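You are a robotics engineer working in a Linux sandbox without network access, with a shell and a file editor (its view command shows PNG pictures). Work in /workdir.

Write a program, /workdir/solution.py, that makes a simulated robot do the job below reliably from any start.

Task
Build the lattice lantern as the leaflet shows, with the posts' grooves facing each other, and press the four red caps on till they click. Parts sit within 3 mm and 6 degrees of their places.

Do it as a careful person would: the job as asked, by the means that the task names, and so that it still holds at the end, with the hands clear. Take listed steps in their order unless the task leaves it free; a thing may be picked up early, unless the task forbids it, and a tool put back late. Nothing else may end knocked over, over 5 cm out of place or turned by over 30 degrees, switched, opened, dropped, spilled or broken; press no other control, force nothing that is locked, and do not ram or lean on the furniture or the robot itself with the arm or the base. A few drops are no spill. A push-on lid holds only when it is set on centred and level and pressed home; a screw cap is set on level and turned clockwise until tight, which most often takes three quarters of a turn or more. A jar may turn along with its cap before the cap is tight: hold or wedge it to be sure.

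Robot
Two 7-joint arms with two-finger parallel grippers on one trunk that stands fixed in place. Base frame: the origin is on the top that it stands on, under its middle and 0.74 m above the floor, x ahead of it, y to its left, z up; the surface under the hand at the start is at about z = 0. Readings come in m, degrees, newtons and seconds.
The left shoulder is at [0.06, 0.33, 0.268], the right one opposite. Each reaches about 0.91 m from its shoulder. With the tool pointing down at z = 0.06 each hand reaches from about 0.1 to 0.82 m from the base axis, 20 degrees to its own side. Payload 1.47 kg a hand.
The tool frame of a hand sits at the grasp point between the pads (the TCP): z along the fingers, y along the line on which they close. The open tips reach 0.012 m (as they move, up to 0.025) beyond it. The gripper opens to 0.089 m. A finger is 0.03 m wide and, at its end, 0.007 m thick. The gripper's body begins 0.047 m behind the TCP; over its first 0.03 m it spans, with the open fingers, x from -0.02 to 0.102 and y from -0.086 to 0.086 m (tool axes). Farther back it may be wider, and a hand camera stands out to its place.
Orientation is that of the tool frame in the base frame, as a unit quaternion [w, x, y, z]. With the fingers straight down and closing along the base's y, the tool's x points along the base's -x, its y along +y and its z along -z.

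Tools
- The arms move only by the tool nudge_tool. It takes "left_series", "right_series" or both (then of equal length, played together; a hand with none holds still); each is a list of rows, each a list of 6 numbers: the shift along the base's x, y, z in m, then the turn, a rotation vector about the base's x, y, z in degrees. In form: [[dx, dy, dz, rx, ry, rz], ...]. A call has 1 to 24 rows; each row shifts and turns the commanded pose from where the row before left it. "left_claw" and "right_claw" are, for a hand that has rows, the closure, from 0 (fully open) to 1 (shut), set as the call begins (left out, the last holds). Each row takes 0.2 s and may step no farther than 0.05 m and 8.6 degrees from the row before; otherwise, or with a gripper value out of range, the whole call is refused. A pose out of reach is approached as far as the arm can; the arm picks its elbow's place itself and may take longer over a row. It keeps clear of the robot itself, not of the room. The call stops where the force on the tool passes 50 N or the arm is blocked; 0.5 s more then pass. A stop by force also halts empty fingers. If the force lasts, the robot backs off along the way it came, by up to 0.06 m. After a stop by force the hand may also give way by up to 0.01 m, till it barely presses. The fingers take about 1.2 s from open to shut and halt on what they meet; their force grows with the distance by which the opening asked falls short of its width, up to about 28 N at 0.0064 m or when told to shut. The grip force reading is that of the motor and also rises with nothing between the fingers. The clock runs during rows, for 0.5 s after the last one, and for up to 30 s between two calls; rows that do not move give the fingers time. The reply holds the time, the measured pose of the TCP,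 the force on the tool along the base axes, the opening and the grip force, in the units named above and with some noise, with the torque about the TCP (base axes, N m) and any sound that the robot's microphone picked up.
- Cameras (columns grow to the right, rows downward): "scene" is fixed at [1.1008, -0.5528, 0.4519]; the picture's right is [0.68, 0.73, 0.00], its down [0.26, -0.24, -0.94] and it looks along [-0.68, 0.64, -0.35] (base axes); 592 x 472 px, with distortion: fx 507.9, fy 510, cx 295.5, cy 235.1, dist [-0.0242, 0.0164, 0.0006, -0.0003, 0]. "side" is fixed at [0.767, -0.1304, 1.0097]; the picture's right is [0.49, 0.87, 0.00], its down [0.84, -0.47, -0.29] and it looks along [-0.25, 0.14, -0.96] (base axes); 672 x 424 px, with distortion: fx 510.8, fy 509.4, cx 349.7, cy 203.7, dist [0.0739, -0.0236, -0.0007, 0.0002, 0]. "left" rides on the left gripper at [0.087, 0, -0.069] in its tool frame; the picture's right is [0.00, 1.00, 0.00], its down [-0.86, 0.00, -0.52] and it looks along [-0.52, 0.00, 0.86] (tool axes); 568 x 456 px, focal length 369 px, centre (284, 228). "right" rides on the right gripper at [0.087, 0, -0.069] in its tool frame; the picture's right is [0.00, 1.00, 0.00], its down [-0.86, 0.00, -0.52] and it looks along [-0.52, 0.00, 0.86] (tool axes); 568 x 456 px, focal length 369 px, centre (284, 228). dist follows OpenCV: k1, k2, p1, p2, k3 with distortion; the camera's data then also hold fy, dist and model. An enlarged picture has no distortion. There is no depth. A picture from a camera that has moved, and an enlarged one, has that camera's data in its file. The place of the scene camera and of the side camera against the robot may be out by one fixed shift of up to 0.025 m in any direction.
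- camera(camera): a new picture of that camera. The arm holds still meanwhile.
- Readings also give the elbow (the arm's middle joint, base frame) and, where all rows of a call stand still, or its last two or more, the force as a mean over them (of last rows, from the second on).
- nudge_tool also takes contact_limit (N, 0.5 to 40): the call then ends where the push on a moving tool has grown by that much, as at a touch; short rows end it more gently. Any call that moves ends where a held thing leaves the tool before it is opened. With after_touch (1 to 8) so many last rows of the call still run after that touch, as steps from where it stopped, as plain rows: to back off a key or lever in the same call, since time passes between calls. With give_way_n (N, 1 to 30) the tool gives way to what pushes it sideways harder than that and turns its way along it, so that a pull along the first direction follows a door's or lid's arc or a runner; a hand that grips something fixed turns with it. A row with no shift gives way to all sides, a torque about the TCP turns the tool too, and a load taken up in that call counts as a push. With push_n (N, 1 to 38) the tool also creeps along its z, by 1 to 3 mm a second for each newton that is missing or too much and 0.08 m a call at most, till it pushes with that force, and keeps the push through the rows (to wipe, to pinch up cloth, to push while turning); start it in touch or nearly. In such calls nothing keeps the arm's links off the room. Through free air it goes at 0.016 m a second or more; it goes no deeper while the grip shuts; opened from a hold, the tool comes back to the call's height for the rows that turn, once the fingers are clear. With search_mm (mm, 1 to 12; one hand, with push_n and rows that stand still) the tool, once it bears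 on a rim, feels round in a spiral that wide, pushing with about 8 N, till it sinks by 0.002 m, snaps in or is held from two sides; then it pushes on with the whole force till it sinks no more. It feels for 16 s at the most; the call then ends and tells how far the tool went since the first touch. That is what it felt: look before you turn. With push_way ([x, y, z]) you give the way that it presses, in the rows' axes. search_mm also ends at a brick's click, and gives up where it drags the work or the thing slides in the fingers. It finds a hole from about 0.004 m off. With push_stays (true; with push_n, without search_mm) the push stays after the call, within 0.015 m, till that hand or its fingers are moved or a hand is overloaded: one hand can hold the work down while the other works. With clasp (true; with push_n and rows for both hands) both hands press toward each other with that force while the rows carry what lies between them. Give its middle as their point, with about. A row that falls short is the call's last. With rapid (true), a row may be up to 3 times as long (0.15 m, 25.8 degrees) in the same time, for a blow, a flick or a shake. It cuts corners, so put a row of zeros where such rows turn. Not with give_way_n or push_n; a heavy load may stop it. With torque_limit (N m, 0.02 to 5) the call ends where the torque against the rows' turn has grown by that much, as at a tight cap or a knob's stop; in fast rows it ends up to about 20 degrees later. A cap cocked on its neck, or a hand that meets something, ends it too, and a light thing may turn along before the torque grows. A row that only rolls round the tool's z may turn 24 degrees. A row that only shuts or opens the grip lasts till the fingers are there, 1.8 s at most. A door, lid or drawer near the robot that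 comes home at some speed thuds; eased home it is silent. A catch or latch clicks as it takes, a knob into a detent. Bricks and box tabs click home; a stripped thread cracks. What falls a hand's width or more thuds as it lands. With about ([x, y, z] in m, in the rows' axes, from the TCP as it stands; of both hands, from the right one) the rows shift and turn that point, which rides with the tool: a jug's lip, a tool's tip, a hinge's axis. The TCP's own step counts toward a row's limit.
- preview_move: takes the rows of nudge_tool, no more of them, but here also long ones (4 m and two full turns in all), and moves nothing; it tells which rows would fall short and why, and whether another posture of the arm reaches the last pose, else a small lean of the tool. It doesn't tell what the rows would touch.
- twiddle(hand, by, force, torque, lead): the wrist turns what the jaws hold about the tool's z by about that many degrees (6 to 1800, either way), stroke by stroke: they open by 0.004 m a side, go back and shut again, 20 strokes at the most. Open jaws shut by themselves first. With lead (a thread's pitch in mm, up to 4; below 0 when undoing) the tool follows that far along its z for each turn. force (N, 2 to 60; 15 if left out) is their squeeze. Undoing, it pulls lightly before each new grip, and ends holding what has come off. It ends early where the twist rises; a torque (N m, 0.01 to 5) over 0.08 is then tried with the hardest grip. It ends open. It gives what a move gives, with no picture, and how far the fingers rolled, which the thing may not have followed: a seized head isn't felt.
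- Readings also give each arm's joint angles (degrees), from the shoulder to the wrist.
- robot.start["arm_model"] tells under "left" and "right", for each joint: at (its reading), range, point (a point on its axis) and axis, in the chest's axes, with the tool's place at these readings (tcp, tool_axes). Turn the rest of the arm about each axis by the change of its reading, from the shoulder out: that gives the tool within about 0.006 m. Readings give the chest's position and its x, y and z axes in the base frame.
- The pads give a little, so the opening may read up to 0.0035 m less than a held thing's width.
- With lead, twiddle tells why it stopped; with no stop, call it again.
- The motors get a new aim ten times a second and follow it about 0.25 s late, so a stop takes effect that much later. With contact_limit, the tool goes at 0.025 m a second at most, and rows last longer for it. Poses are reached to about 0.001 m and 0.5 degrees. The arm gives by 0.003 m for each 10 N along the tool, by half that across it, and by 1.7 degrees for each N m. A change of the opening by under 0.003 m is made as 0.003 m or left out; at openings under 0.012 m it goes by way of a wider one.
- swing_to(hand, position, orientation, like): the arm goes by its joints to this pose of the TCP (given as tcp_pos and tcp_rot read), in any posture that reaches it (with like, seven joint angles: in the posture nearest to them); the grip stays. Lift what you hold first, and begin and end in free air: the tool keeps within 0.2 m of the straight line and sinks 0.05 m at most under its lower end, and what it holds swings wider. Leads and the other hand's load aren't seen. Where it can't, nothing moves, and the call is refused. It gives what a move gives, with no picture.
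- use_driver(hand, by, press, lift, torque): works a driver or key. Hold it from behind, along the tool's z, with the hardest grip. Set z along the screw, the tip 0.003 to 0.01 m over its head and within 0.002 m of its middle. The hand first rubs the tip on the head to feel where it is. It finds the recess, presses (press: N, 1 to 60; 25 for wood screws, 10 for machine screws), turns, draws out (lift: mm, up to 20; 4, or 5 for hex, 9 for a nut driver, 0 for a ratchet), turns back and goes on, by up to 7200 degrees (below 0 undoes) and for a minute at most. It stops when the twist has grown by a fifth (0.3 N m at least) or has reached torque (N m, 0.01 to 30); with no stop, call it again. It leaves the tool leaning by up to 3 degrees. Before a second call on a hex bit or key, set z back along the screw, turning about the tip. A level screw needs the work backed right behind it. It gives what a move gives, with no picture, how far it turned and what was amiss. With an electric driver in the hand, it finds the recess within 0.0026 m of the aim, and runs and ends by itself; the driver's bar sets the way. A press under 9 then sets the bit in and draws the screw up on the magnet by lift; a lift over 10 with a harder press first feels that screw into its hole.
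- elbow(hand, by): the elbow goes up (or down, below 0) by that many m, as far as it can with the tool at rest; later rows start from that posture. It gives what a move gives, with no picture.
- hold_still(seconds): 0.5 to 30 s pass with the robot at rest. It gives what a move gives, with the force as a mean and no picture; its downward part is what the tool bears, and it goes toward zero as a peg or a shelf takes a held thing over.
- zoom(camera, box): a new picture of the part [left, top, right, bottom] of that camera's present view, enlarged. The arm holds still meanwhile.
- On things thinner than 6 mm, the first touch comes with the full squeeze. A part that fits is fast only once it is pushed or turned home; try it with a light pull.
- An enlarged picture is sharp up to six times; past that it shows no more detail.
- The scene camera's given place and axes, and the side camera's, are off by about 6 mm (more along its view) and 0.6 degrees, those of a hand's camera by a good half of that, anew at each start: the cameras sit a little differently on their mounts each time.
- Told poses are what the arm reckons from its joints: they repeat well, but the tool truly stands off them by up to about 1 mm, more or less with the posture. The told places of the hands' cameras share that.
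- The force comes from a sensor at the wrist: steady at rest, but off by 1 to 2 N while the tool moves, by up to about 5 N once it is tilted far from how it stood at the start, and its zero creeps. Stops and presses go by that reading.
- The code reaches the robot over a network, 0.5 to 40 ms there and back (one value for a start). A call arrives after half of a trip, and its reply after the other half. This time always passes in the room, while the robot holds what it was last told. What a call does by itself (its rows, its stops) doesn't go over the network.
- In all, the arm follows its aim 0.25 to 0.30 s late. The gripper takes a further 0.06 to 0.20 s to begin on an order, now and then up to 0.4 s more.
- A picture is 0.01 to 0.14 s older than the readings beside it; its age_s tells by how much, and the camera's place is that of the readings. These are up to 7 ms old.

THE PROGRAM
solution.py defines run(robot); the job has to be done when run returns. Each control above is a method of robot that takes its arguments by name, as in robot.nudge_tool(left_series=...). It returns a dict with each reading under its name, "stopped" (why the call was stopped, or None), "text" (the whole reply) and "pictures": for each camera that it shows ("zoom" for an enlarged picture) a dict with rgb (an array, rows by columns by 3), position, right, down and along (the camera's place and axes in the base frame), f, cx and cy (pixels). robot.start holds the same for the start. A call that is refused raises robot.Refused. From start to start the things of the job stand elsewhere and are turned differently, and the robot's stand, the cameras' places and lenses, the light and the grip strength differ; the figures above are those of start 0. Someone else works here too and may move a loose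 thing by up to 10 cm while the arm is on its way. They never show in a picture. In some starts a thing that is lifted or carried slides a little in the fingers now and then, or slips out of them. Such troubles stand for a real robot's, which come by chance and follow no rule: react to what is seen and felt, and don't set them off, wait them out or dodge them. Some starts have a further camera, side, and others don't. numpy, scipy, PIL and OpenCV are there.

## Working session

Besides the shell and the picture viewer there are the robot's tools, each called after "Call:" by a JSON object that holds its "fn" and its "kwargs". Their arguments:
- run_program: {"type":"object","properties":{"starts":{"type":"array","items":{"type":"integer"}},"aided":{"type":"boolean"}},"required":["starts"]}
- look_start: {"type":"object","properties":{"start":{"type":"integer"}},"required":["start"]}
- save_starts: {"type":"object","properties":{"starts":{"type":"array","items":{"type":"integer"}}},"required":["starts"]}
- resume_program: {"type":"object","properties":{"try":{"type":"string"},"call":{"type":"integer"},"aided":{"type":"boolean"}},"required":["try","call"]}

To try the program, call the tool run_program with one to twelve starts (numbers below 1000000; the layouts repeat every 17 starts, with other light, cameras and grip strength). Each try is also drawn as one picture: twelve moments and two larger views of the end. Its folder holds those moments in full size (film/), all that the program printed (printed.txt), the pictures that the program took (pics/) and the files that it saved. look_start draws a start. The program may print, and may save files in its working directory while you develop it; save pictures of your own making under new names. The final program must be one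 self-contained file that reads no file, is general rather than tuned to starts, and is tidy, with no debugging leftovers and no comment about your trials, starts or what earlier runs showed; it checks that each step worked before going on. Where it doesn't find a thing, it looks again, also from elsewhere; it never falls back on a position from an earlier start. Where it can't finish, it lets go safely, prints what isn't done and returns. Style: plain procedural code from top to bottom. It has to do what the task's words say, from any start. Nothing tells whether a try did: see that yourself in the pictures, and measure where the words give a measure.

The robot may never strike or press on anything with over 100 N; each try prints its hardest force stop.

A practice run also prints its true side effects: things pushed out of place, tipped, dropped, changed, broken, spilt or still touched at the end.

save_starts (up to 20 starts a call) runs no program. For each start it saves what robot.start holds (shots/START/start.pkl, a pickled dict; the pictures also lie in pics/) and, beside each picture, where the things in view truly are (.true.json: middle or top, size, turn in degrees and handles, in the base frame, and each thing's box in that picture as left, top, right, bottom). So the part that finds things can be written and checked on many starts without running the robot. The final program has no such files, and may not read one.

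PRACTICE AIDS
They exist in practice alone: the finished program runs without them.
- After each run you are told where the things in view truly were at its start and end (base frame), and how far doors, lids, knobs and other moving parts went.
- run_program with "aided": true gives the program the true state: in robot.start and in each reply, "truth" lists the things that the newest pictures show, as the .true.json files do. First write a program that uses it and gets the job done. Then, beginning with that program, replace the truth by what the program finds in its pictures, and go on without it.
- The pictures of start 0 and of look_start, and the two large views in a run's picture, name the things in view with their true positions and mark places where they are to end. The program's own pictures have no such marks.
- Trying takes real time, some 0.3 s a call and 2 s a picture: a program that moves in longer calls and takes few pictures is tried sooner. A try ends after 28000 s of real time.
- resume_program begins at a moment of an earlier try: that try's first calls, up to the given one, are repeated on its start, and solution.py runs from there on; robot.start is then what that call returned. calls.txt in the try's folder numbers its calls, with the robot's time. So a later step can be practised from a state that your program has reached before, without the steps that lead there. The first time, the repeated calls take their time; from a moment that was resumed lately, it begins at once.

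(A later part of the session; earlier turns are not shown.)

View /workdir/v/scene0.png

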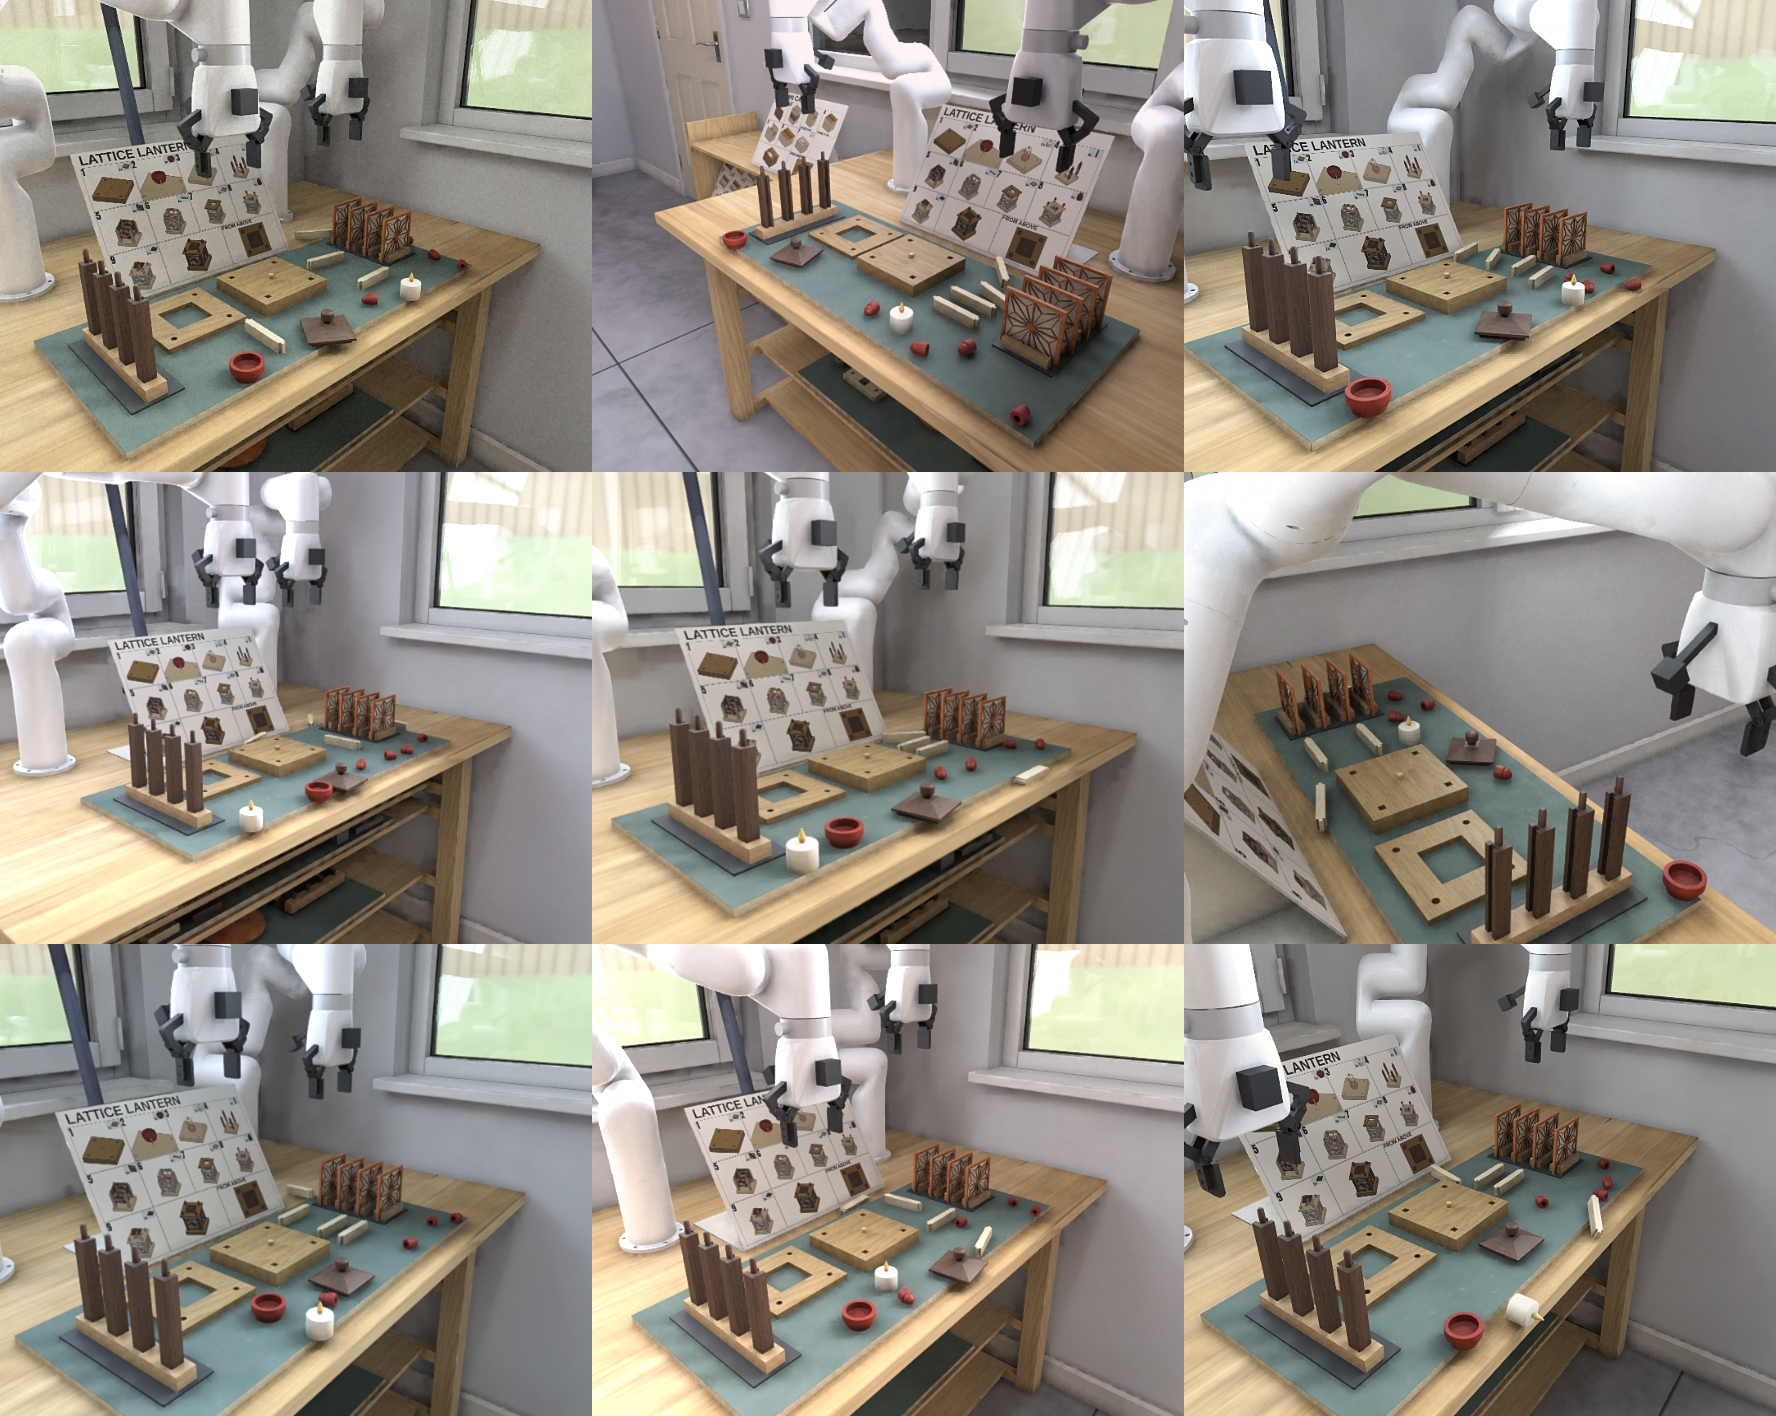

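View /workdir/v/side0.png

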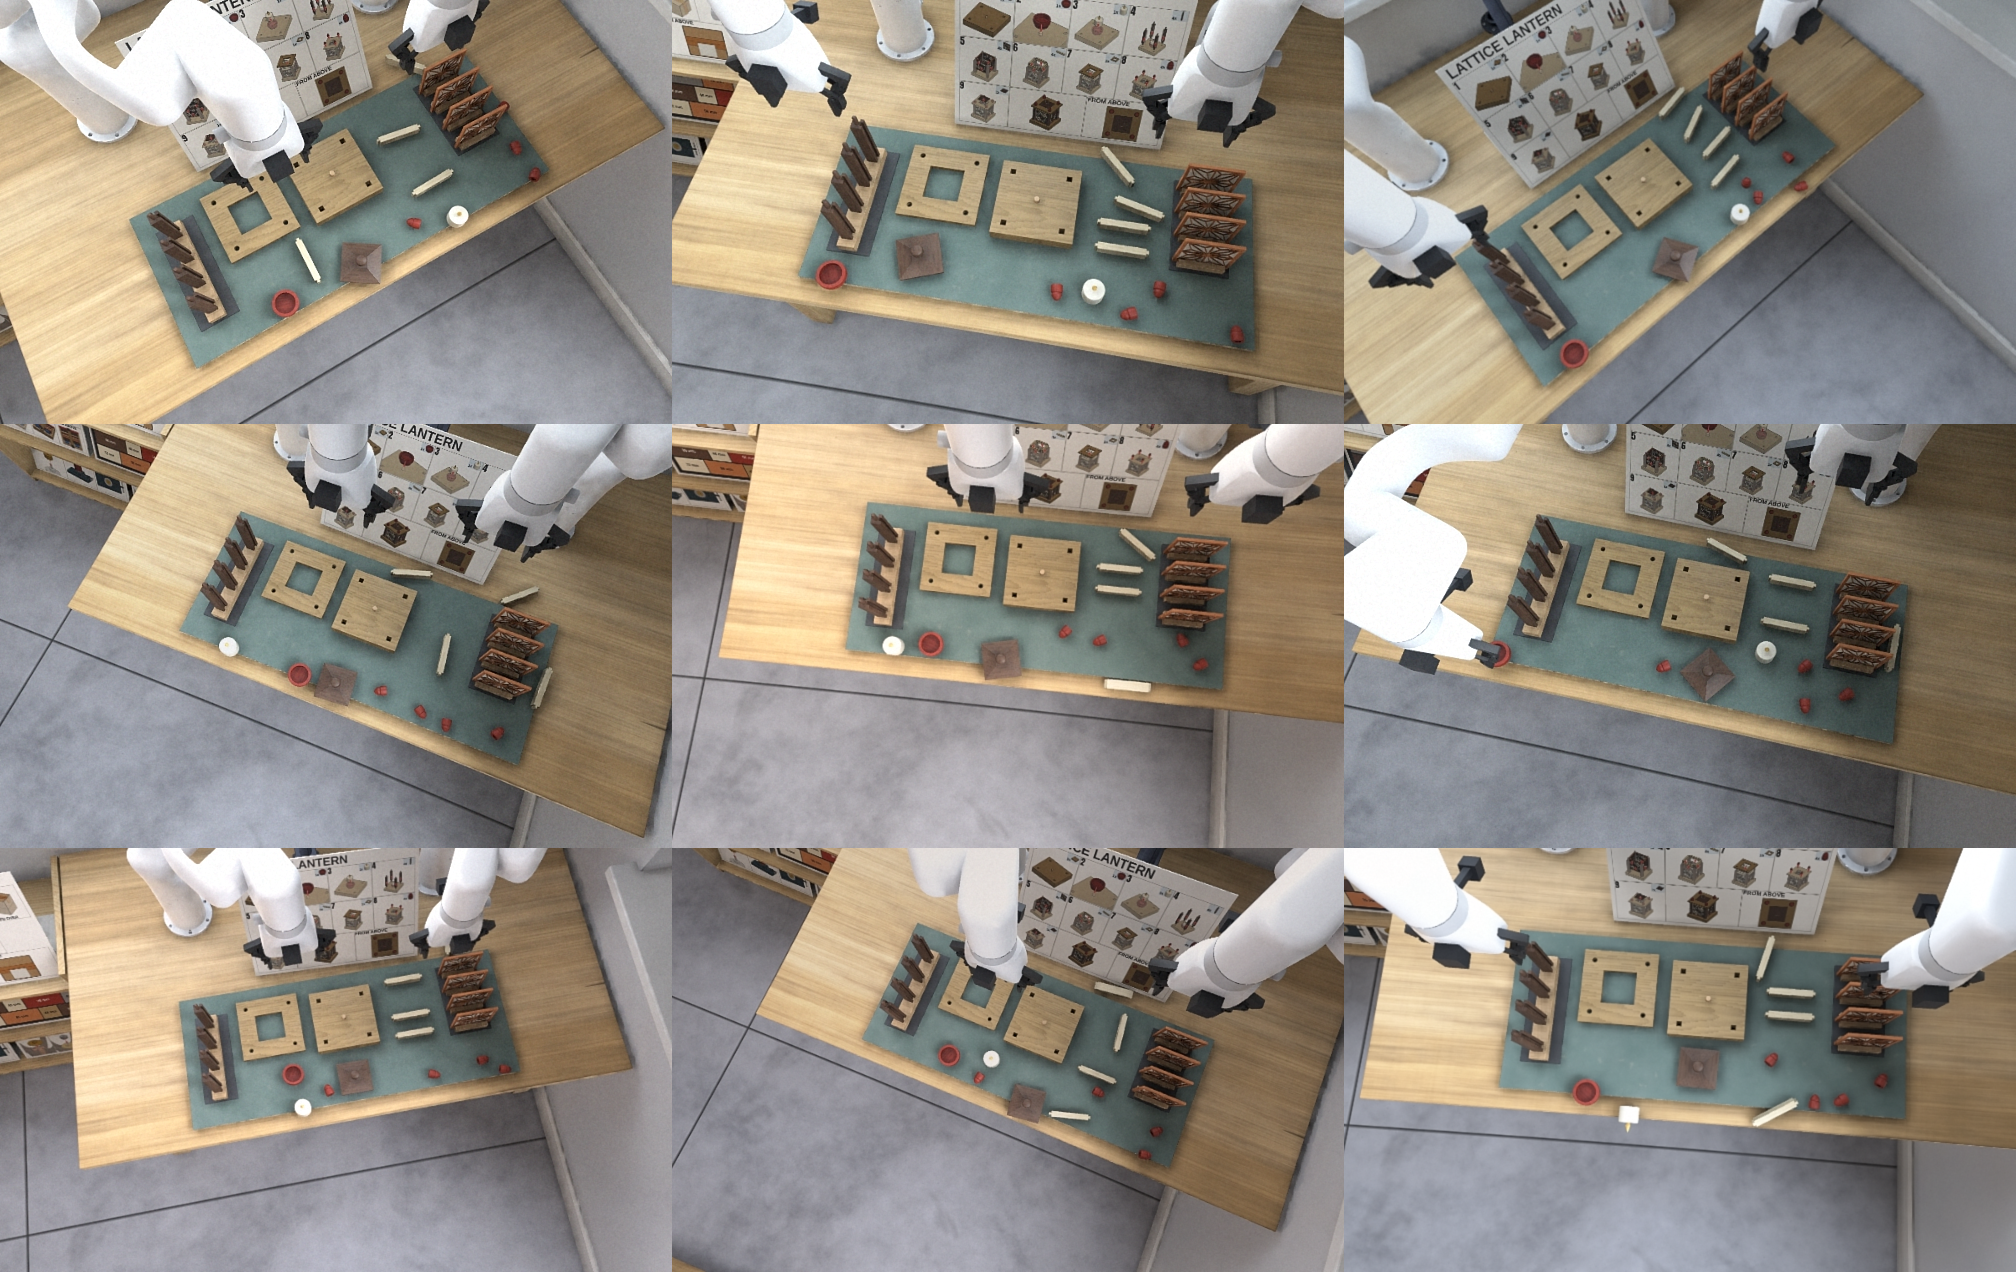

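View /workdir/v/side1.png

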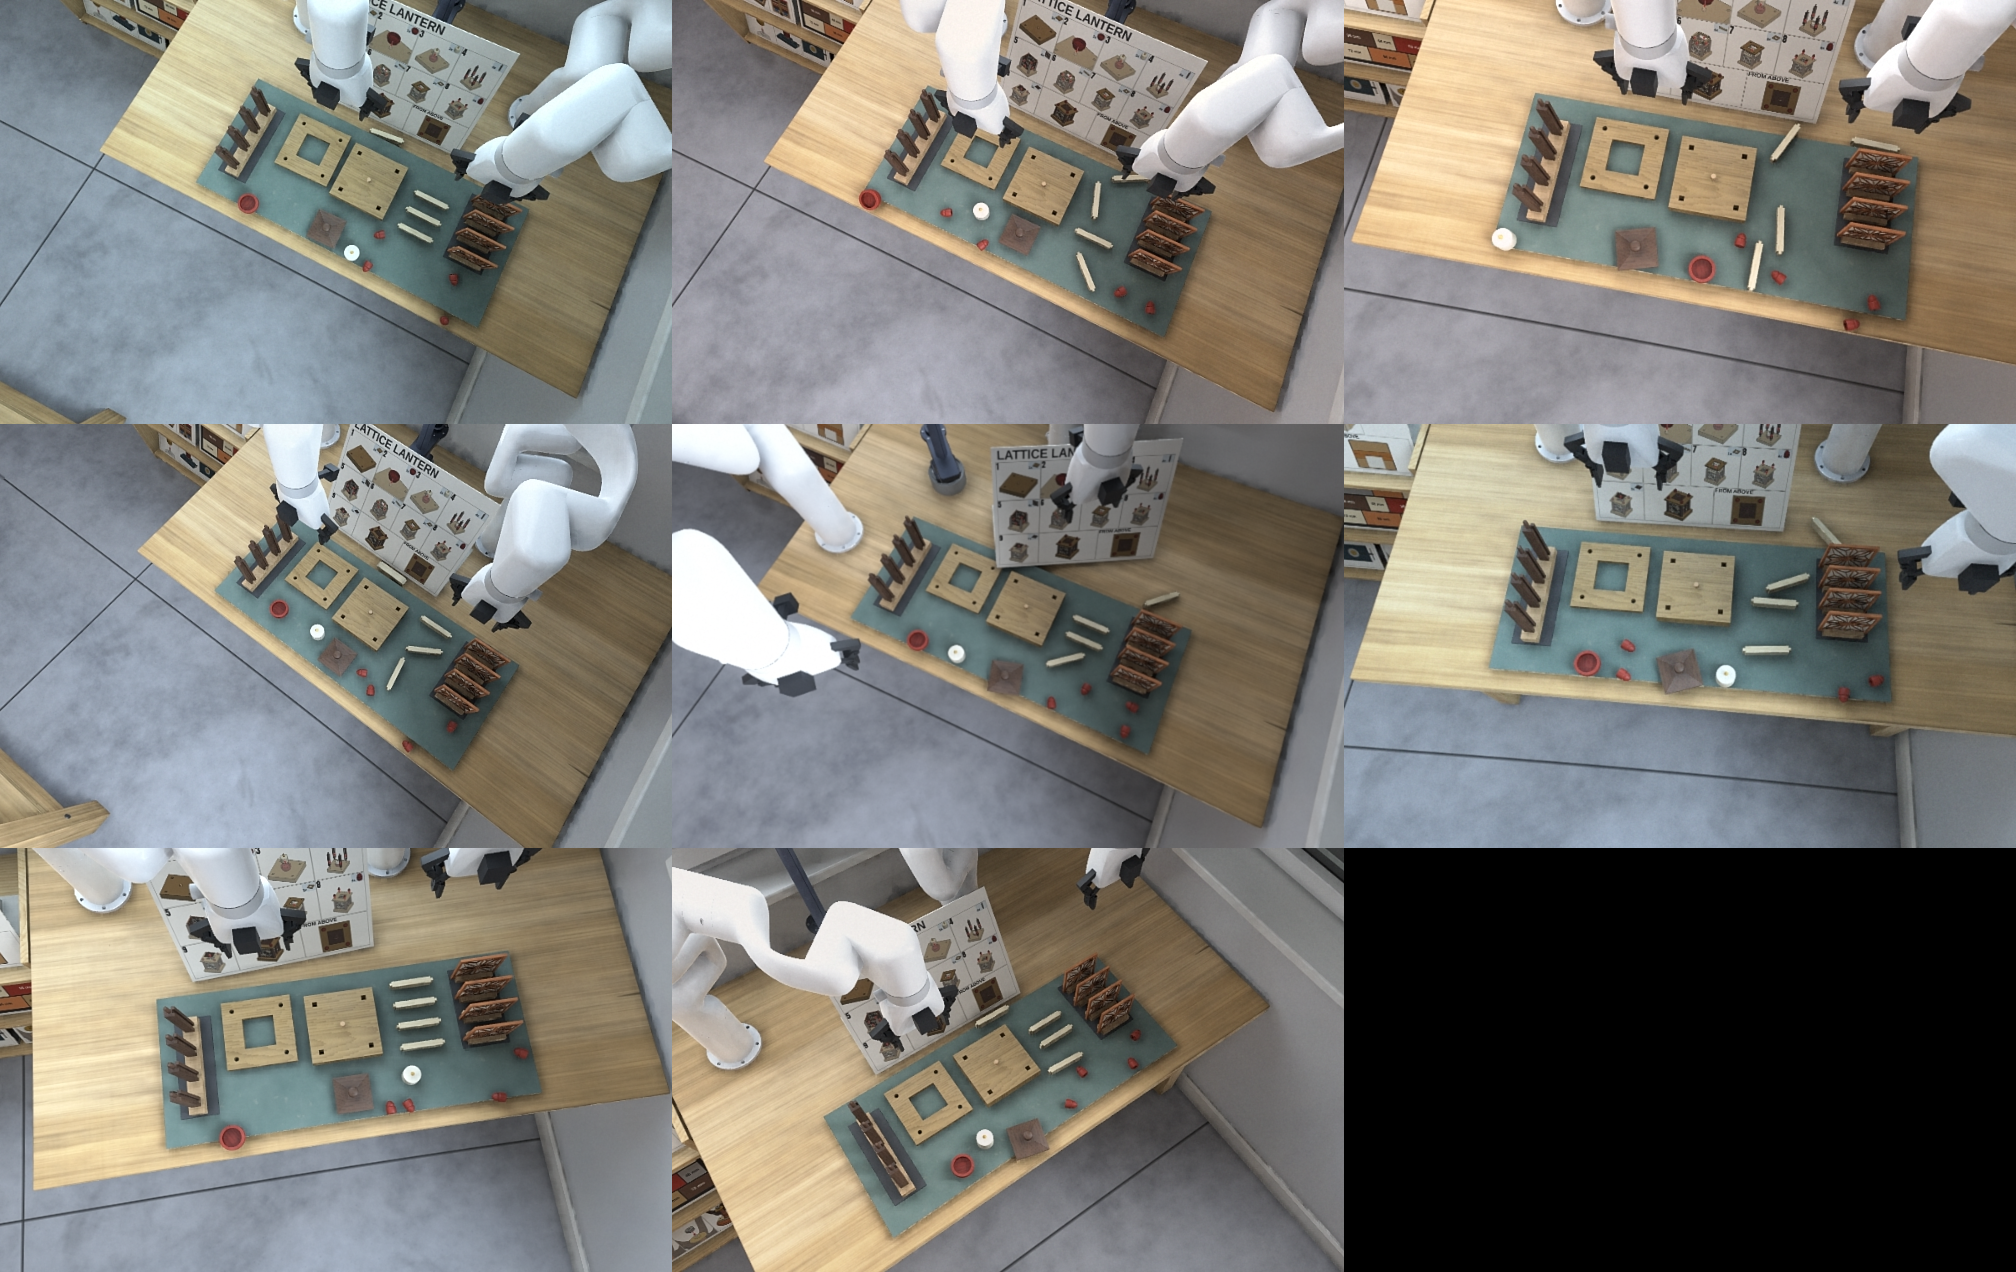

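```bash
cd /workdir; cat > solution.py <<'E'
import numpy as np
from PIL import Image
def run(robot):
    r=robot.nudge_tool(right_series=[[0,-0.04,0.015,0,0,0]]*5, left_series=[[0,0.03,0.015,0,0,0]]*5)
    print(r['text'], r['pictures'].keys())
    for i,(c,b) in enumerate([('side',[255,0,555,150]),('scene',[300,95,430,195]),('scene',[400,110,530,210]),('scene',[300,150,430,250]),('scene',[380,190,510,290])]):
        r=robot.zoom(camera=c,box=b)
        p=r['pictures']['zoom']
        print({k:v for k,v in p.items() if k!='rgb'},p['rgb'].shape)
    print(r['text'])
    print(dir(robot))
E
```

```text
(no output)
```

Call:
{"fn": "run_program", "kwargs": {"starts": [1], "aided": true}}

```text
start 1: the program ran to its end; ended at 2 s after 6 calls; force stops 0; side effects: none; picture: runs/002_start1/film.png
truly, at the start (base frame, m): oak lantern base middle [0.425, 0.02, 0.029], turned 90.0 degrees; red candle cup middle [0.623, -0.314, 0.024], turned -145.0 degrees; battery candle middle [0.579, 0.143, 0.037], turned -99.0 degrees; grooved walnut post middle [0.546, -0.305, 0.096], turned 90.0 degrees; lattice panel middle [0.492, 0.325, 0.064], turned 90.0 degrees; maple rail middle [0.32, 0.162, 0.022], turned -137.0 degrees; grooved walnut post middle [0.492, -0.305, 0.096], turned 90.0 degrees; lattice panel middle [0.444, 0.325, 0.064], turned 90.0 degrees; maple rail middle [0.404, 0.21, 0.022], turned -105.0 degrees; grooved walnut post middle [0.438, -0.305, 0.096], turned 90.0 degrees; lattice panel middle [0.396, 0.325, 0.064], turned 90.0 degrees; maple rail middle [0.444, 0.185, 0.022], turned 90.0 degrees; grooved walnut post middle [0.384, -0.305, 0.096], turned 90.0 degrees; lattice panel middle [0.348, 0.325, 0.064], turned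 90.0 degrees; maple rail middle [0.492, 0.185, 0.022], turned 90.0 degrees; oak top frame middle [0.41, -0.163, 0.017], turned 90.0 degrees
truly, at the end (base frame, m): oak lantern base middle [0.425, 0.02, 0.029], turned 90.0 degrees; red candle cup middle [0.623, -0.314, 0.024], turned -145.0 degrees; battery candle middle [0.579, 0.143, 0.037], turned -99.0 degrees; grooved walnut post middle [0.546, -0.305, 0.096], turned 90.0 degrees; lattice panel middle [0.492, 0.325, 0.064], turned 90.0 degrees; maple rail middle [0.32, 0.162, 0.022], turned -137.0 degrees; grooved walnut post middle [0.492, -0.305, 0.096], turned 90.0 degrees; lattice panel middle [0.444, 0.325, 0.064], turned 90.0 degrees; maple rail middle [0.404, 0.21, 0.022], turned -105.0 degrees; grooved walnut post middle [0.438, -0.305, 0.096], turned 90.0 degrees; lattice panel middle [0.396, 0.325, 0.064], turned 90.0 degrees; maple rail middle [0.444, 0.185, 0.022], turned 90.0 degrees; grooved walnut post middle [0.384, -0.305, 0.096], turned 90.0 degrees; lattice panel middle [0.348, 0.325, 0.064], turned 90.0 degrees; maple rail middle [0.492, 0.185, 0.022], turned 90.0 degrees; oak top frame middle [0.41, -0.163, 0.017], turned 90.0 degrees
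.0, 0.0]
left_moment: [0.01, 0.01, 0.0]
left_width: 0.0888
left_grip_force: 0.2
left_joint angles: [45.8, -37.0, -38.4, 119.1, -21.8, 91.3, -167.1]
left_elbow: [-0.0169, 0.4561, 0.5271]
right_tcp_pos: [0.4338, -0.5305, 0.36]
right_tcp_rot: [0.0, 0.0, 1.0, 0.002]
right_contact_force: [0.2, 0.3, 0.2]
right_moment: [-0.05, 0.03, 0.0]
right_width: 0.0888
right_grip_force: 0.0
right_joint angles: [73.4, -54.2, -59.8, 102.0, -46.6, 106.0, -168.2]
right_elbow: [0.04, -0.556, 0.4609]
left joints allow a turn about the tool's z of: [60.0, -360.0]
right joints allow a turn about the tool's z of: [360.0, -20.0]
chest position: [0.0, -0.0, 0.2679]
chest axes: [[1.0, 0.0, 0.0], [0.0, 1.0, 0.0], [0.0, 0.0, 1.0]] dict_keys([])
{'position': array([0.8775, 0.064 , 0.9695]), 'right': array([-0.1659,  0.9861,  0.    ]), 'down': array([ 0.8923,  0.1501, -0.4257]), 'along': array([-0.4198, -0.0706, -0.9049]), 'f': 1263.1, 'cx': 213.2, 'cy': 496.9, 'age_s': 0.041} (422, 672, 3)
{'position': array([1.0767, 0.6066, 0.4918]), 'right': array([-0.7129,  0.7012,  0.    ]), 'down': array([ 0.2998,  0.3048, -0.904 ]), 'along': array([-0.6339, -0.6445, -0.4275]), 'f': 2282.8, 'cx': -20.6, 'cy': 646.4, 'age_s': 0.029} (476, 592, 3)
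{'position': array([1.0767, 0.6066, 0.4918]), 'right': array([-0.7129,  0.7012,  0.    ]), 'down': array([ 0.2998,  0.3048, -0.904 ]), 'along': array([-0.6339, -0.6445, -0.4275]), 'f': 2268.5, 'cx': -471.7, 'cy': 577.3, 'age_s': 0.049} (476, 592, 3)
{'position': array([1.0767, 0.6066, 0.4918]), 'right': array([-0.7129,  0.7012,  0.    ]), 'down': array([ 0.2998,  0.3048, -0.904 ]), 'along': array([-0.6339, -0.6445, -0.4275]), 'f': 2285.7, 'cx': -20.6, 'cy': 397.2, 'age_s': 0.025} (476, 592, 3)
{'position': array([1.0767, 0.6066, 0.4918]), 'right': array([-0.7129,  0.7012,  0.    ]), 'down': array([ 0.2998,  0.3048, -0.904 ]), 'along': array([-0.6339, -0.6445, -0.4275]), 'f': 2275.7, 'cx': -382.5, 'cy': 216.3, 'age_s': 0.045} (476, 592, 3)
4.52 times; it has an f, cx and cy of its own
['Refused', '__class__', '__copy__', '__deepcopy__', '__delattr__', '__dict__', '__dir__', '__doc__', '__eq__', '__firstlineno__', '__format__', '__ge__', '__getattr__', '__getattribute__', '__getstate__', '__gt__', '__hash__', '__init__', '__init_subclass__', '__le__', '__lt__', '__module__', '__ne__', '__new__', '__reduce__', '__reduce_ex__', '__repr__', '__setattr__', '__sizeof__', '__static_attributes__', '__str__', '__subclasshook__', '__weakref__', '_answer', '_n', 'start']
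```

```bash
cd /workdir; ls -R runs/002_start1; cat runs/002_start1/calls.txt; head -c 1500 runs/002_start1/printed.txt; cat > mont.py <<'E'
import sys
from PIL import Image
out=sys.argv[1]; n=int(sys.argv[2]); sc=float(sys.argv[3]); fs=sys.argv[4:]
ims=[Image.open(f).convert('RGB') for f in fs]
ims=[i.resize((int(i.width*sc),int(i.height*sc)),Image.LANCZOS) for i in ims]
W=max(i.width for i in ims);H=max(i.height for i in ims)
M=Image.new('RGB',(W*n,H*((len(ims)+n-1)//n)))
for k,i in enumerate(ims): M.paste(i,(k%n*W,k//n*H))
M.save(out)
E
python3 mont.py v/a.png 3 1 runs/002_start1/pics/*zoom*.png
```

```text
runs/002_start1:
calls.txt
film
film.png
pics
printed.txt
solution.py

runs/002_start1/film:
00_0s.png
01_0s.png
02_0s.png
03_0s.png
04_0s.png
05_0s.png
06_2s.png
07_2s.png
08_2s.png
09_2s.png
10_2s.png
11_2s.png

runs/002_start1/pics:
000_left.json
000_left.png
000_right.json
000_right.png
000_scene.json
000_scene.png
000_side.json
000_side.png
002_zoom.json
002_zoom.png
003_zoom.json
003_zoom.png
004_zoom.json
004_zoom.png
005_zoom.json
005_zoom.png
006_zoom.json
006_zoom.png
1 1.6 s nudge_tool
2 1.6 s zoom
3 1.6 s zoom
4 1.6 s zoom
5 1.6 s zoom
6 1.6 s zoom
time_s: 1.6
left_tcp_pos: [0.3959, 0.39, 0.3605]
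left_tcp_rot: [0.001, 0.0, 1.0, -0.002]
left_contact_force: [0.0, 0.0, 0.0]
left_moment: [0.01, 0.01, 0.0]
left_width: 0.0888
left_grip_force: 0.2
left_joint angles: [45.8, -37.0, -38.4, 119.1, -21.8, 91.3, -167.1]
left_elbow: [-0.0169, 0.4561, 0.5271]
right_tcp_pos: [0.4338, -0.5305, 0.36]
right_tcp_rot: [0.0, 0.0, 1.0, 0.002]
right_contact_force: [0.2, 0.3, 0.2]
right_moment: [-0.05, 0.03, 0.0]
right_width: 0.0888
right_grip_force: 0.0
right_joint angles: [73.4, -54.2, -59.8, 102.0, -46.6, 106.0, -168.2]
right_elbow: [0.04, -0.556, 0.4609]
left joints allow a turn about the tool's z of: [60.0, -360.0]
right joints allow a turn about the tool's z of: [360.0, -20.0]
chest position: [0.0, -0.0, 0.2679]
chest axes: [[1.0, 0.0, 0.0], [0.0, 1.0, 0.0], [0.0, 0.0, 1.0]] dict_keys([])
{'position': array([0.8775, 0.064 , 0.9695]), 'right': array([-0.1659,  0.9861,  0.    ]), 'down': array([ 0.8923,  0.1501, -0.4257]), 'along': array([-0.4198, -0.0706, -0.9049]), 'f': 1263.1, 'cx': 213.2, 'cy': 496.9, 'age_s': 0.041} (422, 672, 3)
{'position': array([1.0767, 0.6066, 0.4918]), 'right': array([-0.7129,  0.7012,  0.    ]), 'down': array([ 0.2998,  0.3048, -0.904 ]), 'along': array([-0.6339, -0.6445, -0.4275]), 'f': 2282.8, 'cx': -20.6, 'cy': 646.4, 'age_s': 0.029} (476, 592, 3)
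{'position': array([1.0767, 0.6066, 0.4918]), 'right': array([-0.7129,  0.7012,  0.    ]), 'down': array([ 0.2998,  0.3048, -0.904 ]), 'along': array([-0.6339, -0.6
```

View /workdir/v/a.png

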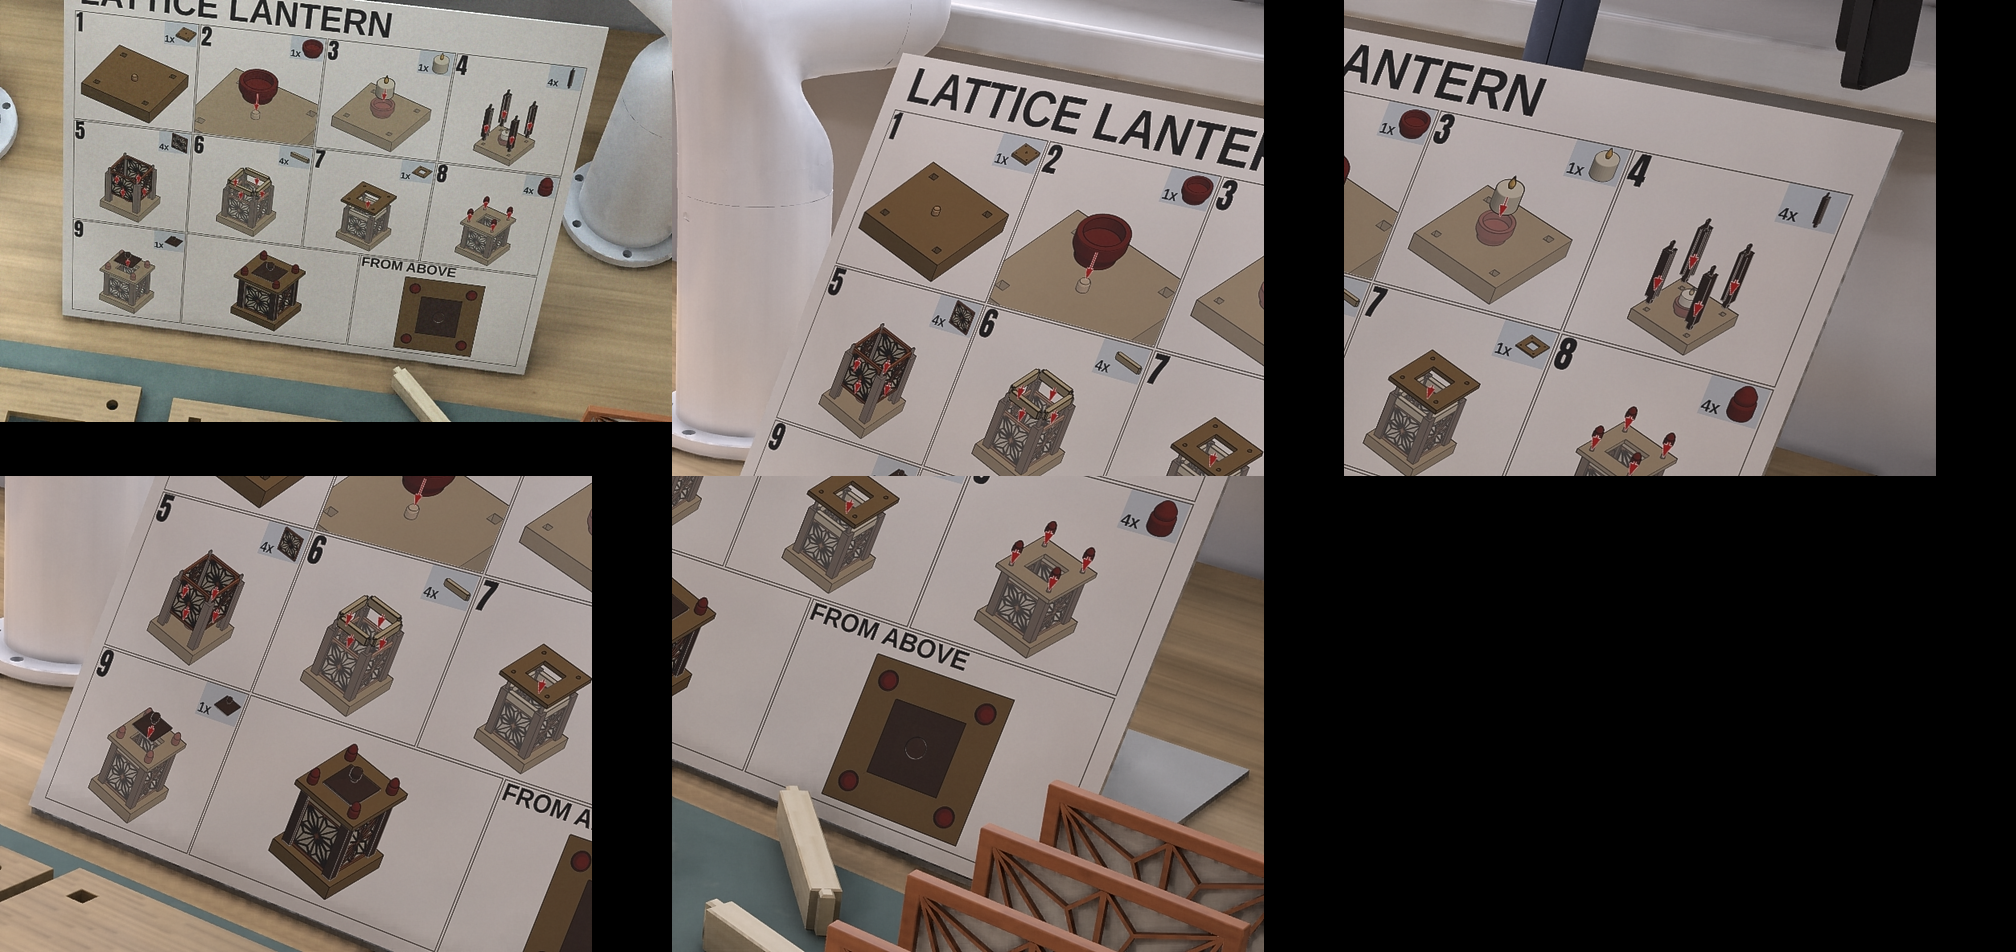

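```bash
cd /workdir; cat > /tmp/m.py <<'E'
import json,glob,pickle,numpy as np
for s in range(17):
    seen={}
    for f in glob.glob(f'shots/{s}/pics/*.true.json'):
        d=json.load(open(f))
        for t in d['things']:
            seen[(t['name'],tuple(t['centre']))]=t
    o=[]
    for k in sorted(seen):
        t=seen[k]
        if 'post' in k[0] or 'panel' in k[0] or 'oak' in k[0]:
            if t['yaw']!=90 or t['tilt']: o.append(str(t))
            continue
        o.append(f"{k[0].split()[-1]} {k[1][0]:.3f},{k[1][1]:.3f},{k[1][2]:.3f} y{t['yaw']:.0f}"+(f" T{t['tilt']}" if t['tilt'] else ''))
    print(s,len(seen),' | '.join(o))
E
python3 /tmp/m.py
cat > devlib.py <<'E'
import numpy as np, pickle, time
from scipy.spatial.transform import Rotation as Rot
R0=np.diag([-1.,1,-1])
def rot(axis,deg): return Rot.from_rotvec(np.array(axis,float)/np.linalg.norm(axis)*np.radians(deg)).as_matrix()
def down(yaw=0,pitch=0,roll=0): return rot([0,0,1],yaw)@rot([0,1,0],pitch)@rot([1,0,0],roll)@R0
S={'log':[]}
def init(robot): S['robot']=robot; S['r']=dict(robot.start)
def call(name,**k):
    r=getattr(S['robot'],name)(**k); S['r'].update(r); S['log'].append((name,k,dict(S['r']))); return r
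def pose(h):
    q=S['r'][h+'_tcp_rot']; return np.array(S['r'][h+'_tcp_pos']),Rot.from_quat([*q[1:],q[0]]).as_matrix()
def move(h,p,R=None,step=0.04,claw=None,**k):
    p0,Ra=pose(h); d=np.array(p)-p0
    w=np.zeros(3) if R is None else np.degrees(Rot.from_matrix(R@Ra.T).as_rotvec())
    n=int(max(1,np.ceil(np.linalg.norm(d)/step),np.ceil(np.linalg.norm(w)/8)))
    row=[float(v) for v in np.r_[d,w]/n]
    if claw is not None: k[h+'_claw']=claw
    while n>0:
        r=call('nudge_tool',**{h+'_series':[row]*min(n,24)},**k); n-=24
        if r['stopped']: print('stopped',r['stopped']); break
    p1,R1=pose(h)
    print(h,'t',r['time_s'],'err mm',np.round((p1-p)*1e3,1),'deg',None if R is None else np.round(np.degrees(Rot.from_matrix(R1@R.T).as_rotvec()),2),'F',r[h+'_contact_force'],'w',r[h+'_width'],'g',r[h+'_grip_force'],'q',r[h+'_joint angles'])
    return r
def claw(h,c):
    r=call('nudge_tool',**{h+'_series':[[0]*6],h+'_claw':c}); print('claw',c,r['time_s'],r[h+'_width'],r[h+'_grip_force'],r[h+'_contact_force'],r[h+'_tcp_pos']); return r
def proj(c,P):
    d=np.array(P)-c['position']; z=d@c['along']; return np.array([c['cx']+c['f']*(d@c['right'])/z,c['cy']+c['f']*(d@c['down'])/z])
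def cam(h):
    p,R=pose(h); a=np.array([-0.518,0,0.855])
    return dict(position=p+R@[0.087,0,-0.069],right=R@[0,1,0],down=R@[-0.855,0,-0.518],along=R@a,f=369.1,cx=284,cy=228)
def zoom(h,P,size):
    c=cam(h); u=proj(c,P); s=max(48,size/2*369/((np.array(P)-c['position'])@c['along']))
    u=np.clip(u,[s,s*.8],[568-s,456-s*.8])
    return call('zoom',camera=h,box=[int(u[0]-s),int(u[1]-s*.8),int(u[0]+s),int(u[1]+s*.8)])
def aim(h,P,dist,yaw,pitch):
    R=down(yaw,pitch); c=np.array(P)-R@np.array([-0.518,0,0.855])*dist
    return move(h,c-R@[0.087,0,-0.069],R)
def dump(): pickle.dump(S['log'],open('log.pkl','wb'))
E
cat > /tmp/main.py <<'E'
def run(robot):
    init(robot)
    move('left',[0.42,0.42,0.3],down())
    aim('right',[0.546,-0.305,0.16],0.2,0,0); zoom('right',[0.546,-0.305,0.16],0.06)
    aim('right',[0.546,-0.305,0.16],0.2,0,31); zoom('right',[0.546,-0.305,0.16],0.06)
    call('camera',camera='right')
    aim('right',[0.425,0.02,0.036],0.25,0,31); call('camera',camera='right')
    aim('right',[0.48,0.075,0.036],0.18,0,25); zoom('right',[0.48,0.075,0.036],0.05)
    aim('right',[0.425,0.02,0.036],0.18,0,0); zoom('right',[0.425,0.02,0.036],0.05)
    aim('right',[0.41,-0.163,0.02],0.25,0,31); call('camera',camera='right')
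    zoom('right',[0.465,-0.108,0.022],0.05)
    aim('right',[0.623,-0.314,0.024],0.2,0,20); zoom('right',[0.623,-0.314,0.024],0.08)
    aim('right',[0.55,-0.16,0.03],0.2,0,0); zoom('right',[0.55,-0.16,0.03],0.14)
    move('right',[0.45,-0.2,0.3],down())
    aim('left',[0.492,0.185,0.02],0.2,0,31); zoom('left',[0.492,0.185,0.02],0.13)
    aim('left',[0.579,0.143,0.03],0.2,0,0); zoom('left',[0.579,0.143,0.03],0.08)
    call('camera',camera='left')
    aim('left',[0.492,0.325,0.07],0.25,0,0); call('camera',camera='left')
    dump()
E
cat devlib.py /tmp/main.py > solution.py
```

```text
0 16 candle 0.624,0.195,0.037 y99 | rail 0.271,0.290,0.017 y-146 T10 | rail 0.411,0.187,0.022 y81 | rail 0.538,0.191,0.022 y92 | rail 0.555,-0.106,0.022 y178 | cup 0.608,-0.182,0.024 y73
1 16 candle 0.579,0.143,0.037 y-99 | rail 0.320,0.162,0.022 y-137 | rail 0.404,0.210,0.022 y-105 | rail 0.444,0.185,0.022 y90 | rail 0.492,0.185,0.022 y90 | cup 0.623,-0.314,0.024 y-145
2 16 candle 0.617,0.130,0.037 y-128 | rail 0.304,0.200,0.022 y105 | rail 0.379,0.202,0.022 y-62 | rail 0.452,0.210,0.022 y-79 | rail 0.519,0.176,0.022 y-79 | cup 0.622,-0.301,0.024 y-87
3 16 candle 0.625,-0.252,0.037 y106 | rail 0.264,0.318,0.010 y132 | rail 0.307,0.068,0.022 y-73 | rail 0.457,0.419,0.022 y-4 | rail 0.464,0.200,0.022 y-173 | cup 0.626,-0.080,0.024 y0
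4 16 candle 0.610,-0.280,0.037 y30 | rail 0.337,0.213,0.022 y53 | rail 0.394,0.180,0.022 y90 | rail 0.442,0.180,0.022 y90 | rail 0.641,0.219,0.007 y-89 T90 | cup 0.598,-0.202,0.024 y-113
5 16 candle 0.509,0.157,0.037 y159 | rail 0.306,0.039,0.022 y-109 | rail 0.348,0.185,0.022 y90 | rail 0.444,0.185,0.022 y90 | rail 0.446,0.399,0.022 y176 | cup 0.623,-0.356,0.024 y172
6 16 candle 0.628,-0.115,0.037 y-88 | rail 0.259,0.322,0.016 y165 T8 | rail 0.348,0.185,0.022 y90 | rail 0.444,0.185,0.022 y90 | rail 0.492,0.185,0.022 y90 | cup 0.544,-0.125,0.024 y-23
7 16 candle 0.555,-0.164,0.037 y150 | rail 0.273,0.049,0.007 y-83 T90 | rail 0.374,0.101,0.022 y-173 | rail 0.492,0.085,0.022 y90 | rail 0.608,0.060,0.022 y107 | cup 0.586,-0.262,0.024 y163
8 16 candle 0.674,-0.118,0.019 y91 T90 | rail 0.327,0.130,0.022 y166 | rail 0.396,0.185,0.022 y90 | rail 0.444,0.185,0.022 y90 | rail 0.638,0.166,0.020 y122 T21 | cup 0.628,-0.203,0.024 y-127
9 16 candle 0.610,0.065,0.037 y-114 | rail 0.288,0.006,0.010 y96 | rail 0.396,0.185,0.022 y90 | rail 0.444,0.185,0.022 y90 | rail 0.492,0.185,0.022 y90 | {'name': 'oak top frame', 'centre': [0.413, -0.15, 0.017], 'size': [0.152, 0.152, 0.01], 'yaw': -88.0, 'tilt': 0, 'foot_top_z': [0.012, 0.022]} | cup 0.618,-0.226,0.024 y-5
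10 16 candle 0.551,-0.089,0.037 y88 | rail 0.311,0.208,0.022 y-62 | rail 0.402,0.153,0.022 y18 | rail 0.492,0.185,0.022 y90 | rail 0.574,0.199,0.022 y-134 | cup 0.639,-0.349,0.020 y26 T31
11 16 candle 0.618,-0.353,0.037 y69 | rail 0.290,0.332,0.010 y-93 | rail 0.322,0.151,0.022 y-26 | rail 0.504,0.166,0.022 y-174 | rail 0.582,0.129,0.022 y178 | cup 0.608,0.030,0.024 y23
12 16 candle 0.604,0.086,0.037 y-56 | rail 0.330,0.143,0.007 y-92 T90 | rail 0.398,0.335,0.022 y90 | rail 0.472,0.346,0.022 y120 | rail 0.570,0.321,0.022 y-171 | cup 0.615,-0.040,0.024 y90
13 16 candle 0.509,-0.134,0.037 y-78 | {'name': 'grooved walnut post', 'centre': [0.197, -0.134, 0.096], 'size': [0.02, 0.02, 0.158], 'yaw': 45.0, 'tilt': 0, 'foot_top_z': [0.017, 0.175]} | {'name': 'grooved walnut post', 'centre': [0.235, -0.172, 0.096], 'size': [0.02, 0.02, 0.158], 'yaw': 45.0, 'tilt': 0, 'foot_top_z': [0.017, 0.175]} | {'name': 'grooved walnut post', 'centre': [0.274, -0.21, 0.096], 'size': [0.02, 0.02, 0.158], 'yaw': 45.0, 'tilt': 0, 'foot_top_z': [0.017, 0.175]} | {'name': 'grooved walnut post', 'centre': [0.312, -0.248, 0.096], 'size': [0.02, 0.02, 0.158], 'yaw': 45.0, 'tilt': 0, 'foot_top_z': [0.017, 0.175]} | {'name': 'lattice panel', 'centre': [0.617, 0.337, 0.064], 'size': [0.097, 0.006, 0.097], 'yaw': 45.0, 'tilt': 0, 'foot_top_z': [0.016, 0.113], 'box': [353, 245, 422, 345]} | {'name': 'lattice panel', 'centre': [0.651, 0.303, 0.064], 'size': [0.097, 0.006, 0.097], 'yaw': 45.0, 'tilt': 0, 'foot_top_z': [0.016, 0.113], 'box': [324, 267, 389, 364]} | {'name': 'lattice panel', 'centre': [0.685, 0.269, 0.064], 'size': [0.097, 0.006, 0.097], 'yaw': 45.0, 'tilt': 0, 'foot_top_z': [0.016, 0.113], 'box': [298, 287, 358, 383]} | {'name': 'lattice panel', 'centre': [0.719, 0.235, 0.064], 'size': [0.097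, 0.006, 0.097], 'yaw': 45.0, 'tilt': 0, 'foot_top_z': [0.016, 0.113], 'box': [271, 305, 328, 399]} | rail 0.549,0.404,0.010 y88 | rail 0.552,0.204,0.022 y45 | rail 0.586,0.170,0.022 y45 | rail 0.615,0.110,0.022 y84 | {'name': 'oak lantern base', 'centre': [0.456, 0.067, 0.029], 'size': [0.152, 0.152, 0.034], 'yaw': 45.0, 'tilt': 0, 'foot_top_z': [0.012, 0.046], 'box': [38, 38, 247, 242]} | {'name': 'oak top frame', 'centre': [0.316, -0.052, 0.017], 'size': [0.152, 0.152, 0.01], 'yaw': 45.0, 'tilt': 0, 'foot_top_z': [0.012, 0.022], 'box': [0, 0, 98, 120]} | cup 0.443,-0.214,0.024 y142
14 16 candle 0.611,0.094,0.037 y6 | rail 0.268,0.292,0.017 y-144 T10 | rail 0.396,0.211,0.022 y113 | rail 0.444,0.185,0.022 y90 | rail 0.549,0.173,0.022 y95 | cup 0.609,-0.181,0.024 y-172
15 16 candle 0.605,0.299,0.037 y138 | rail 0.398,0.335,0.022 y90 | rail 0.446,0.335,0.022 y90 | rail 0.494,0.335,0.022 y90 | rail 0.542,0.335,0.022 y90 | cup 0.679,-0.089,0.024 y34
16 16 candle 0.613,0.041,0.037 y90 | rail 0.354,0.230,0.022 y-91 | rail 0.442,0.330,0.022 y90 | rail 0.490,0.330,0.022 y90 | rail 0.561,0.305,0.022 y86 | cup 0.636,-0.033,0.024 y-107
```

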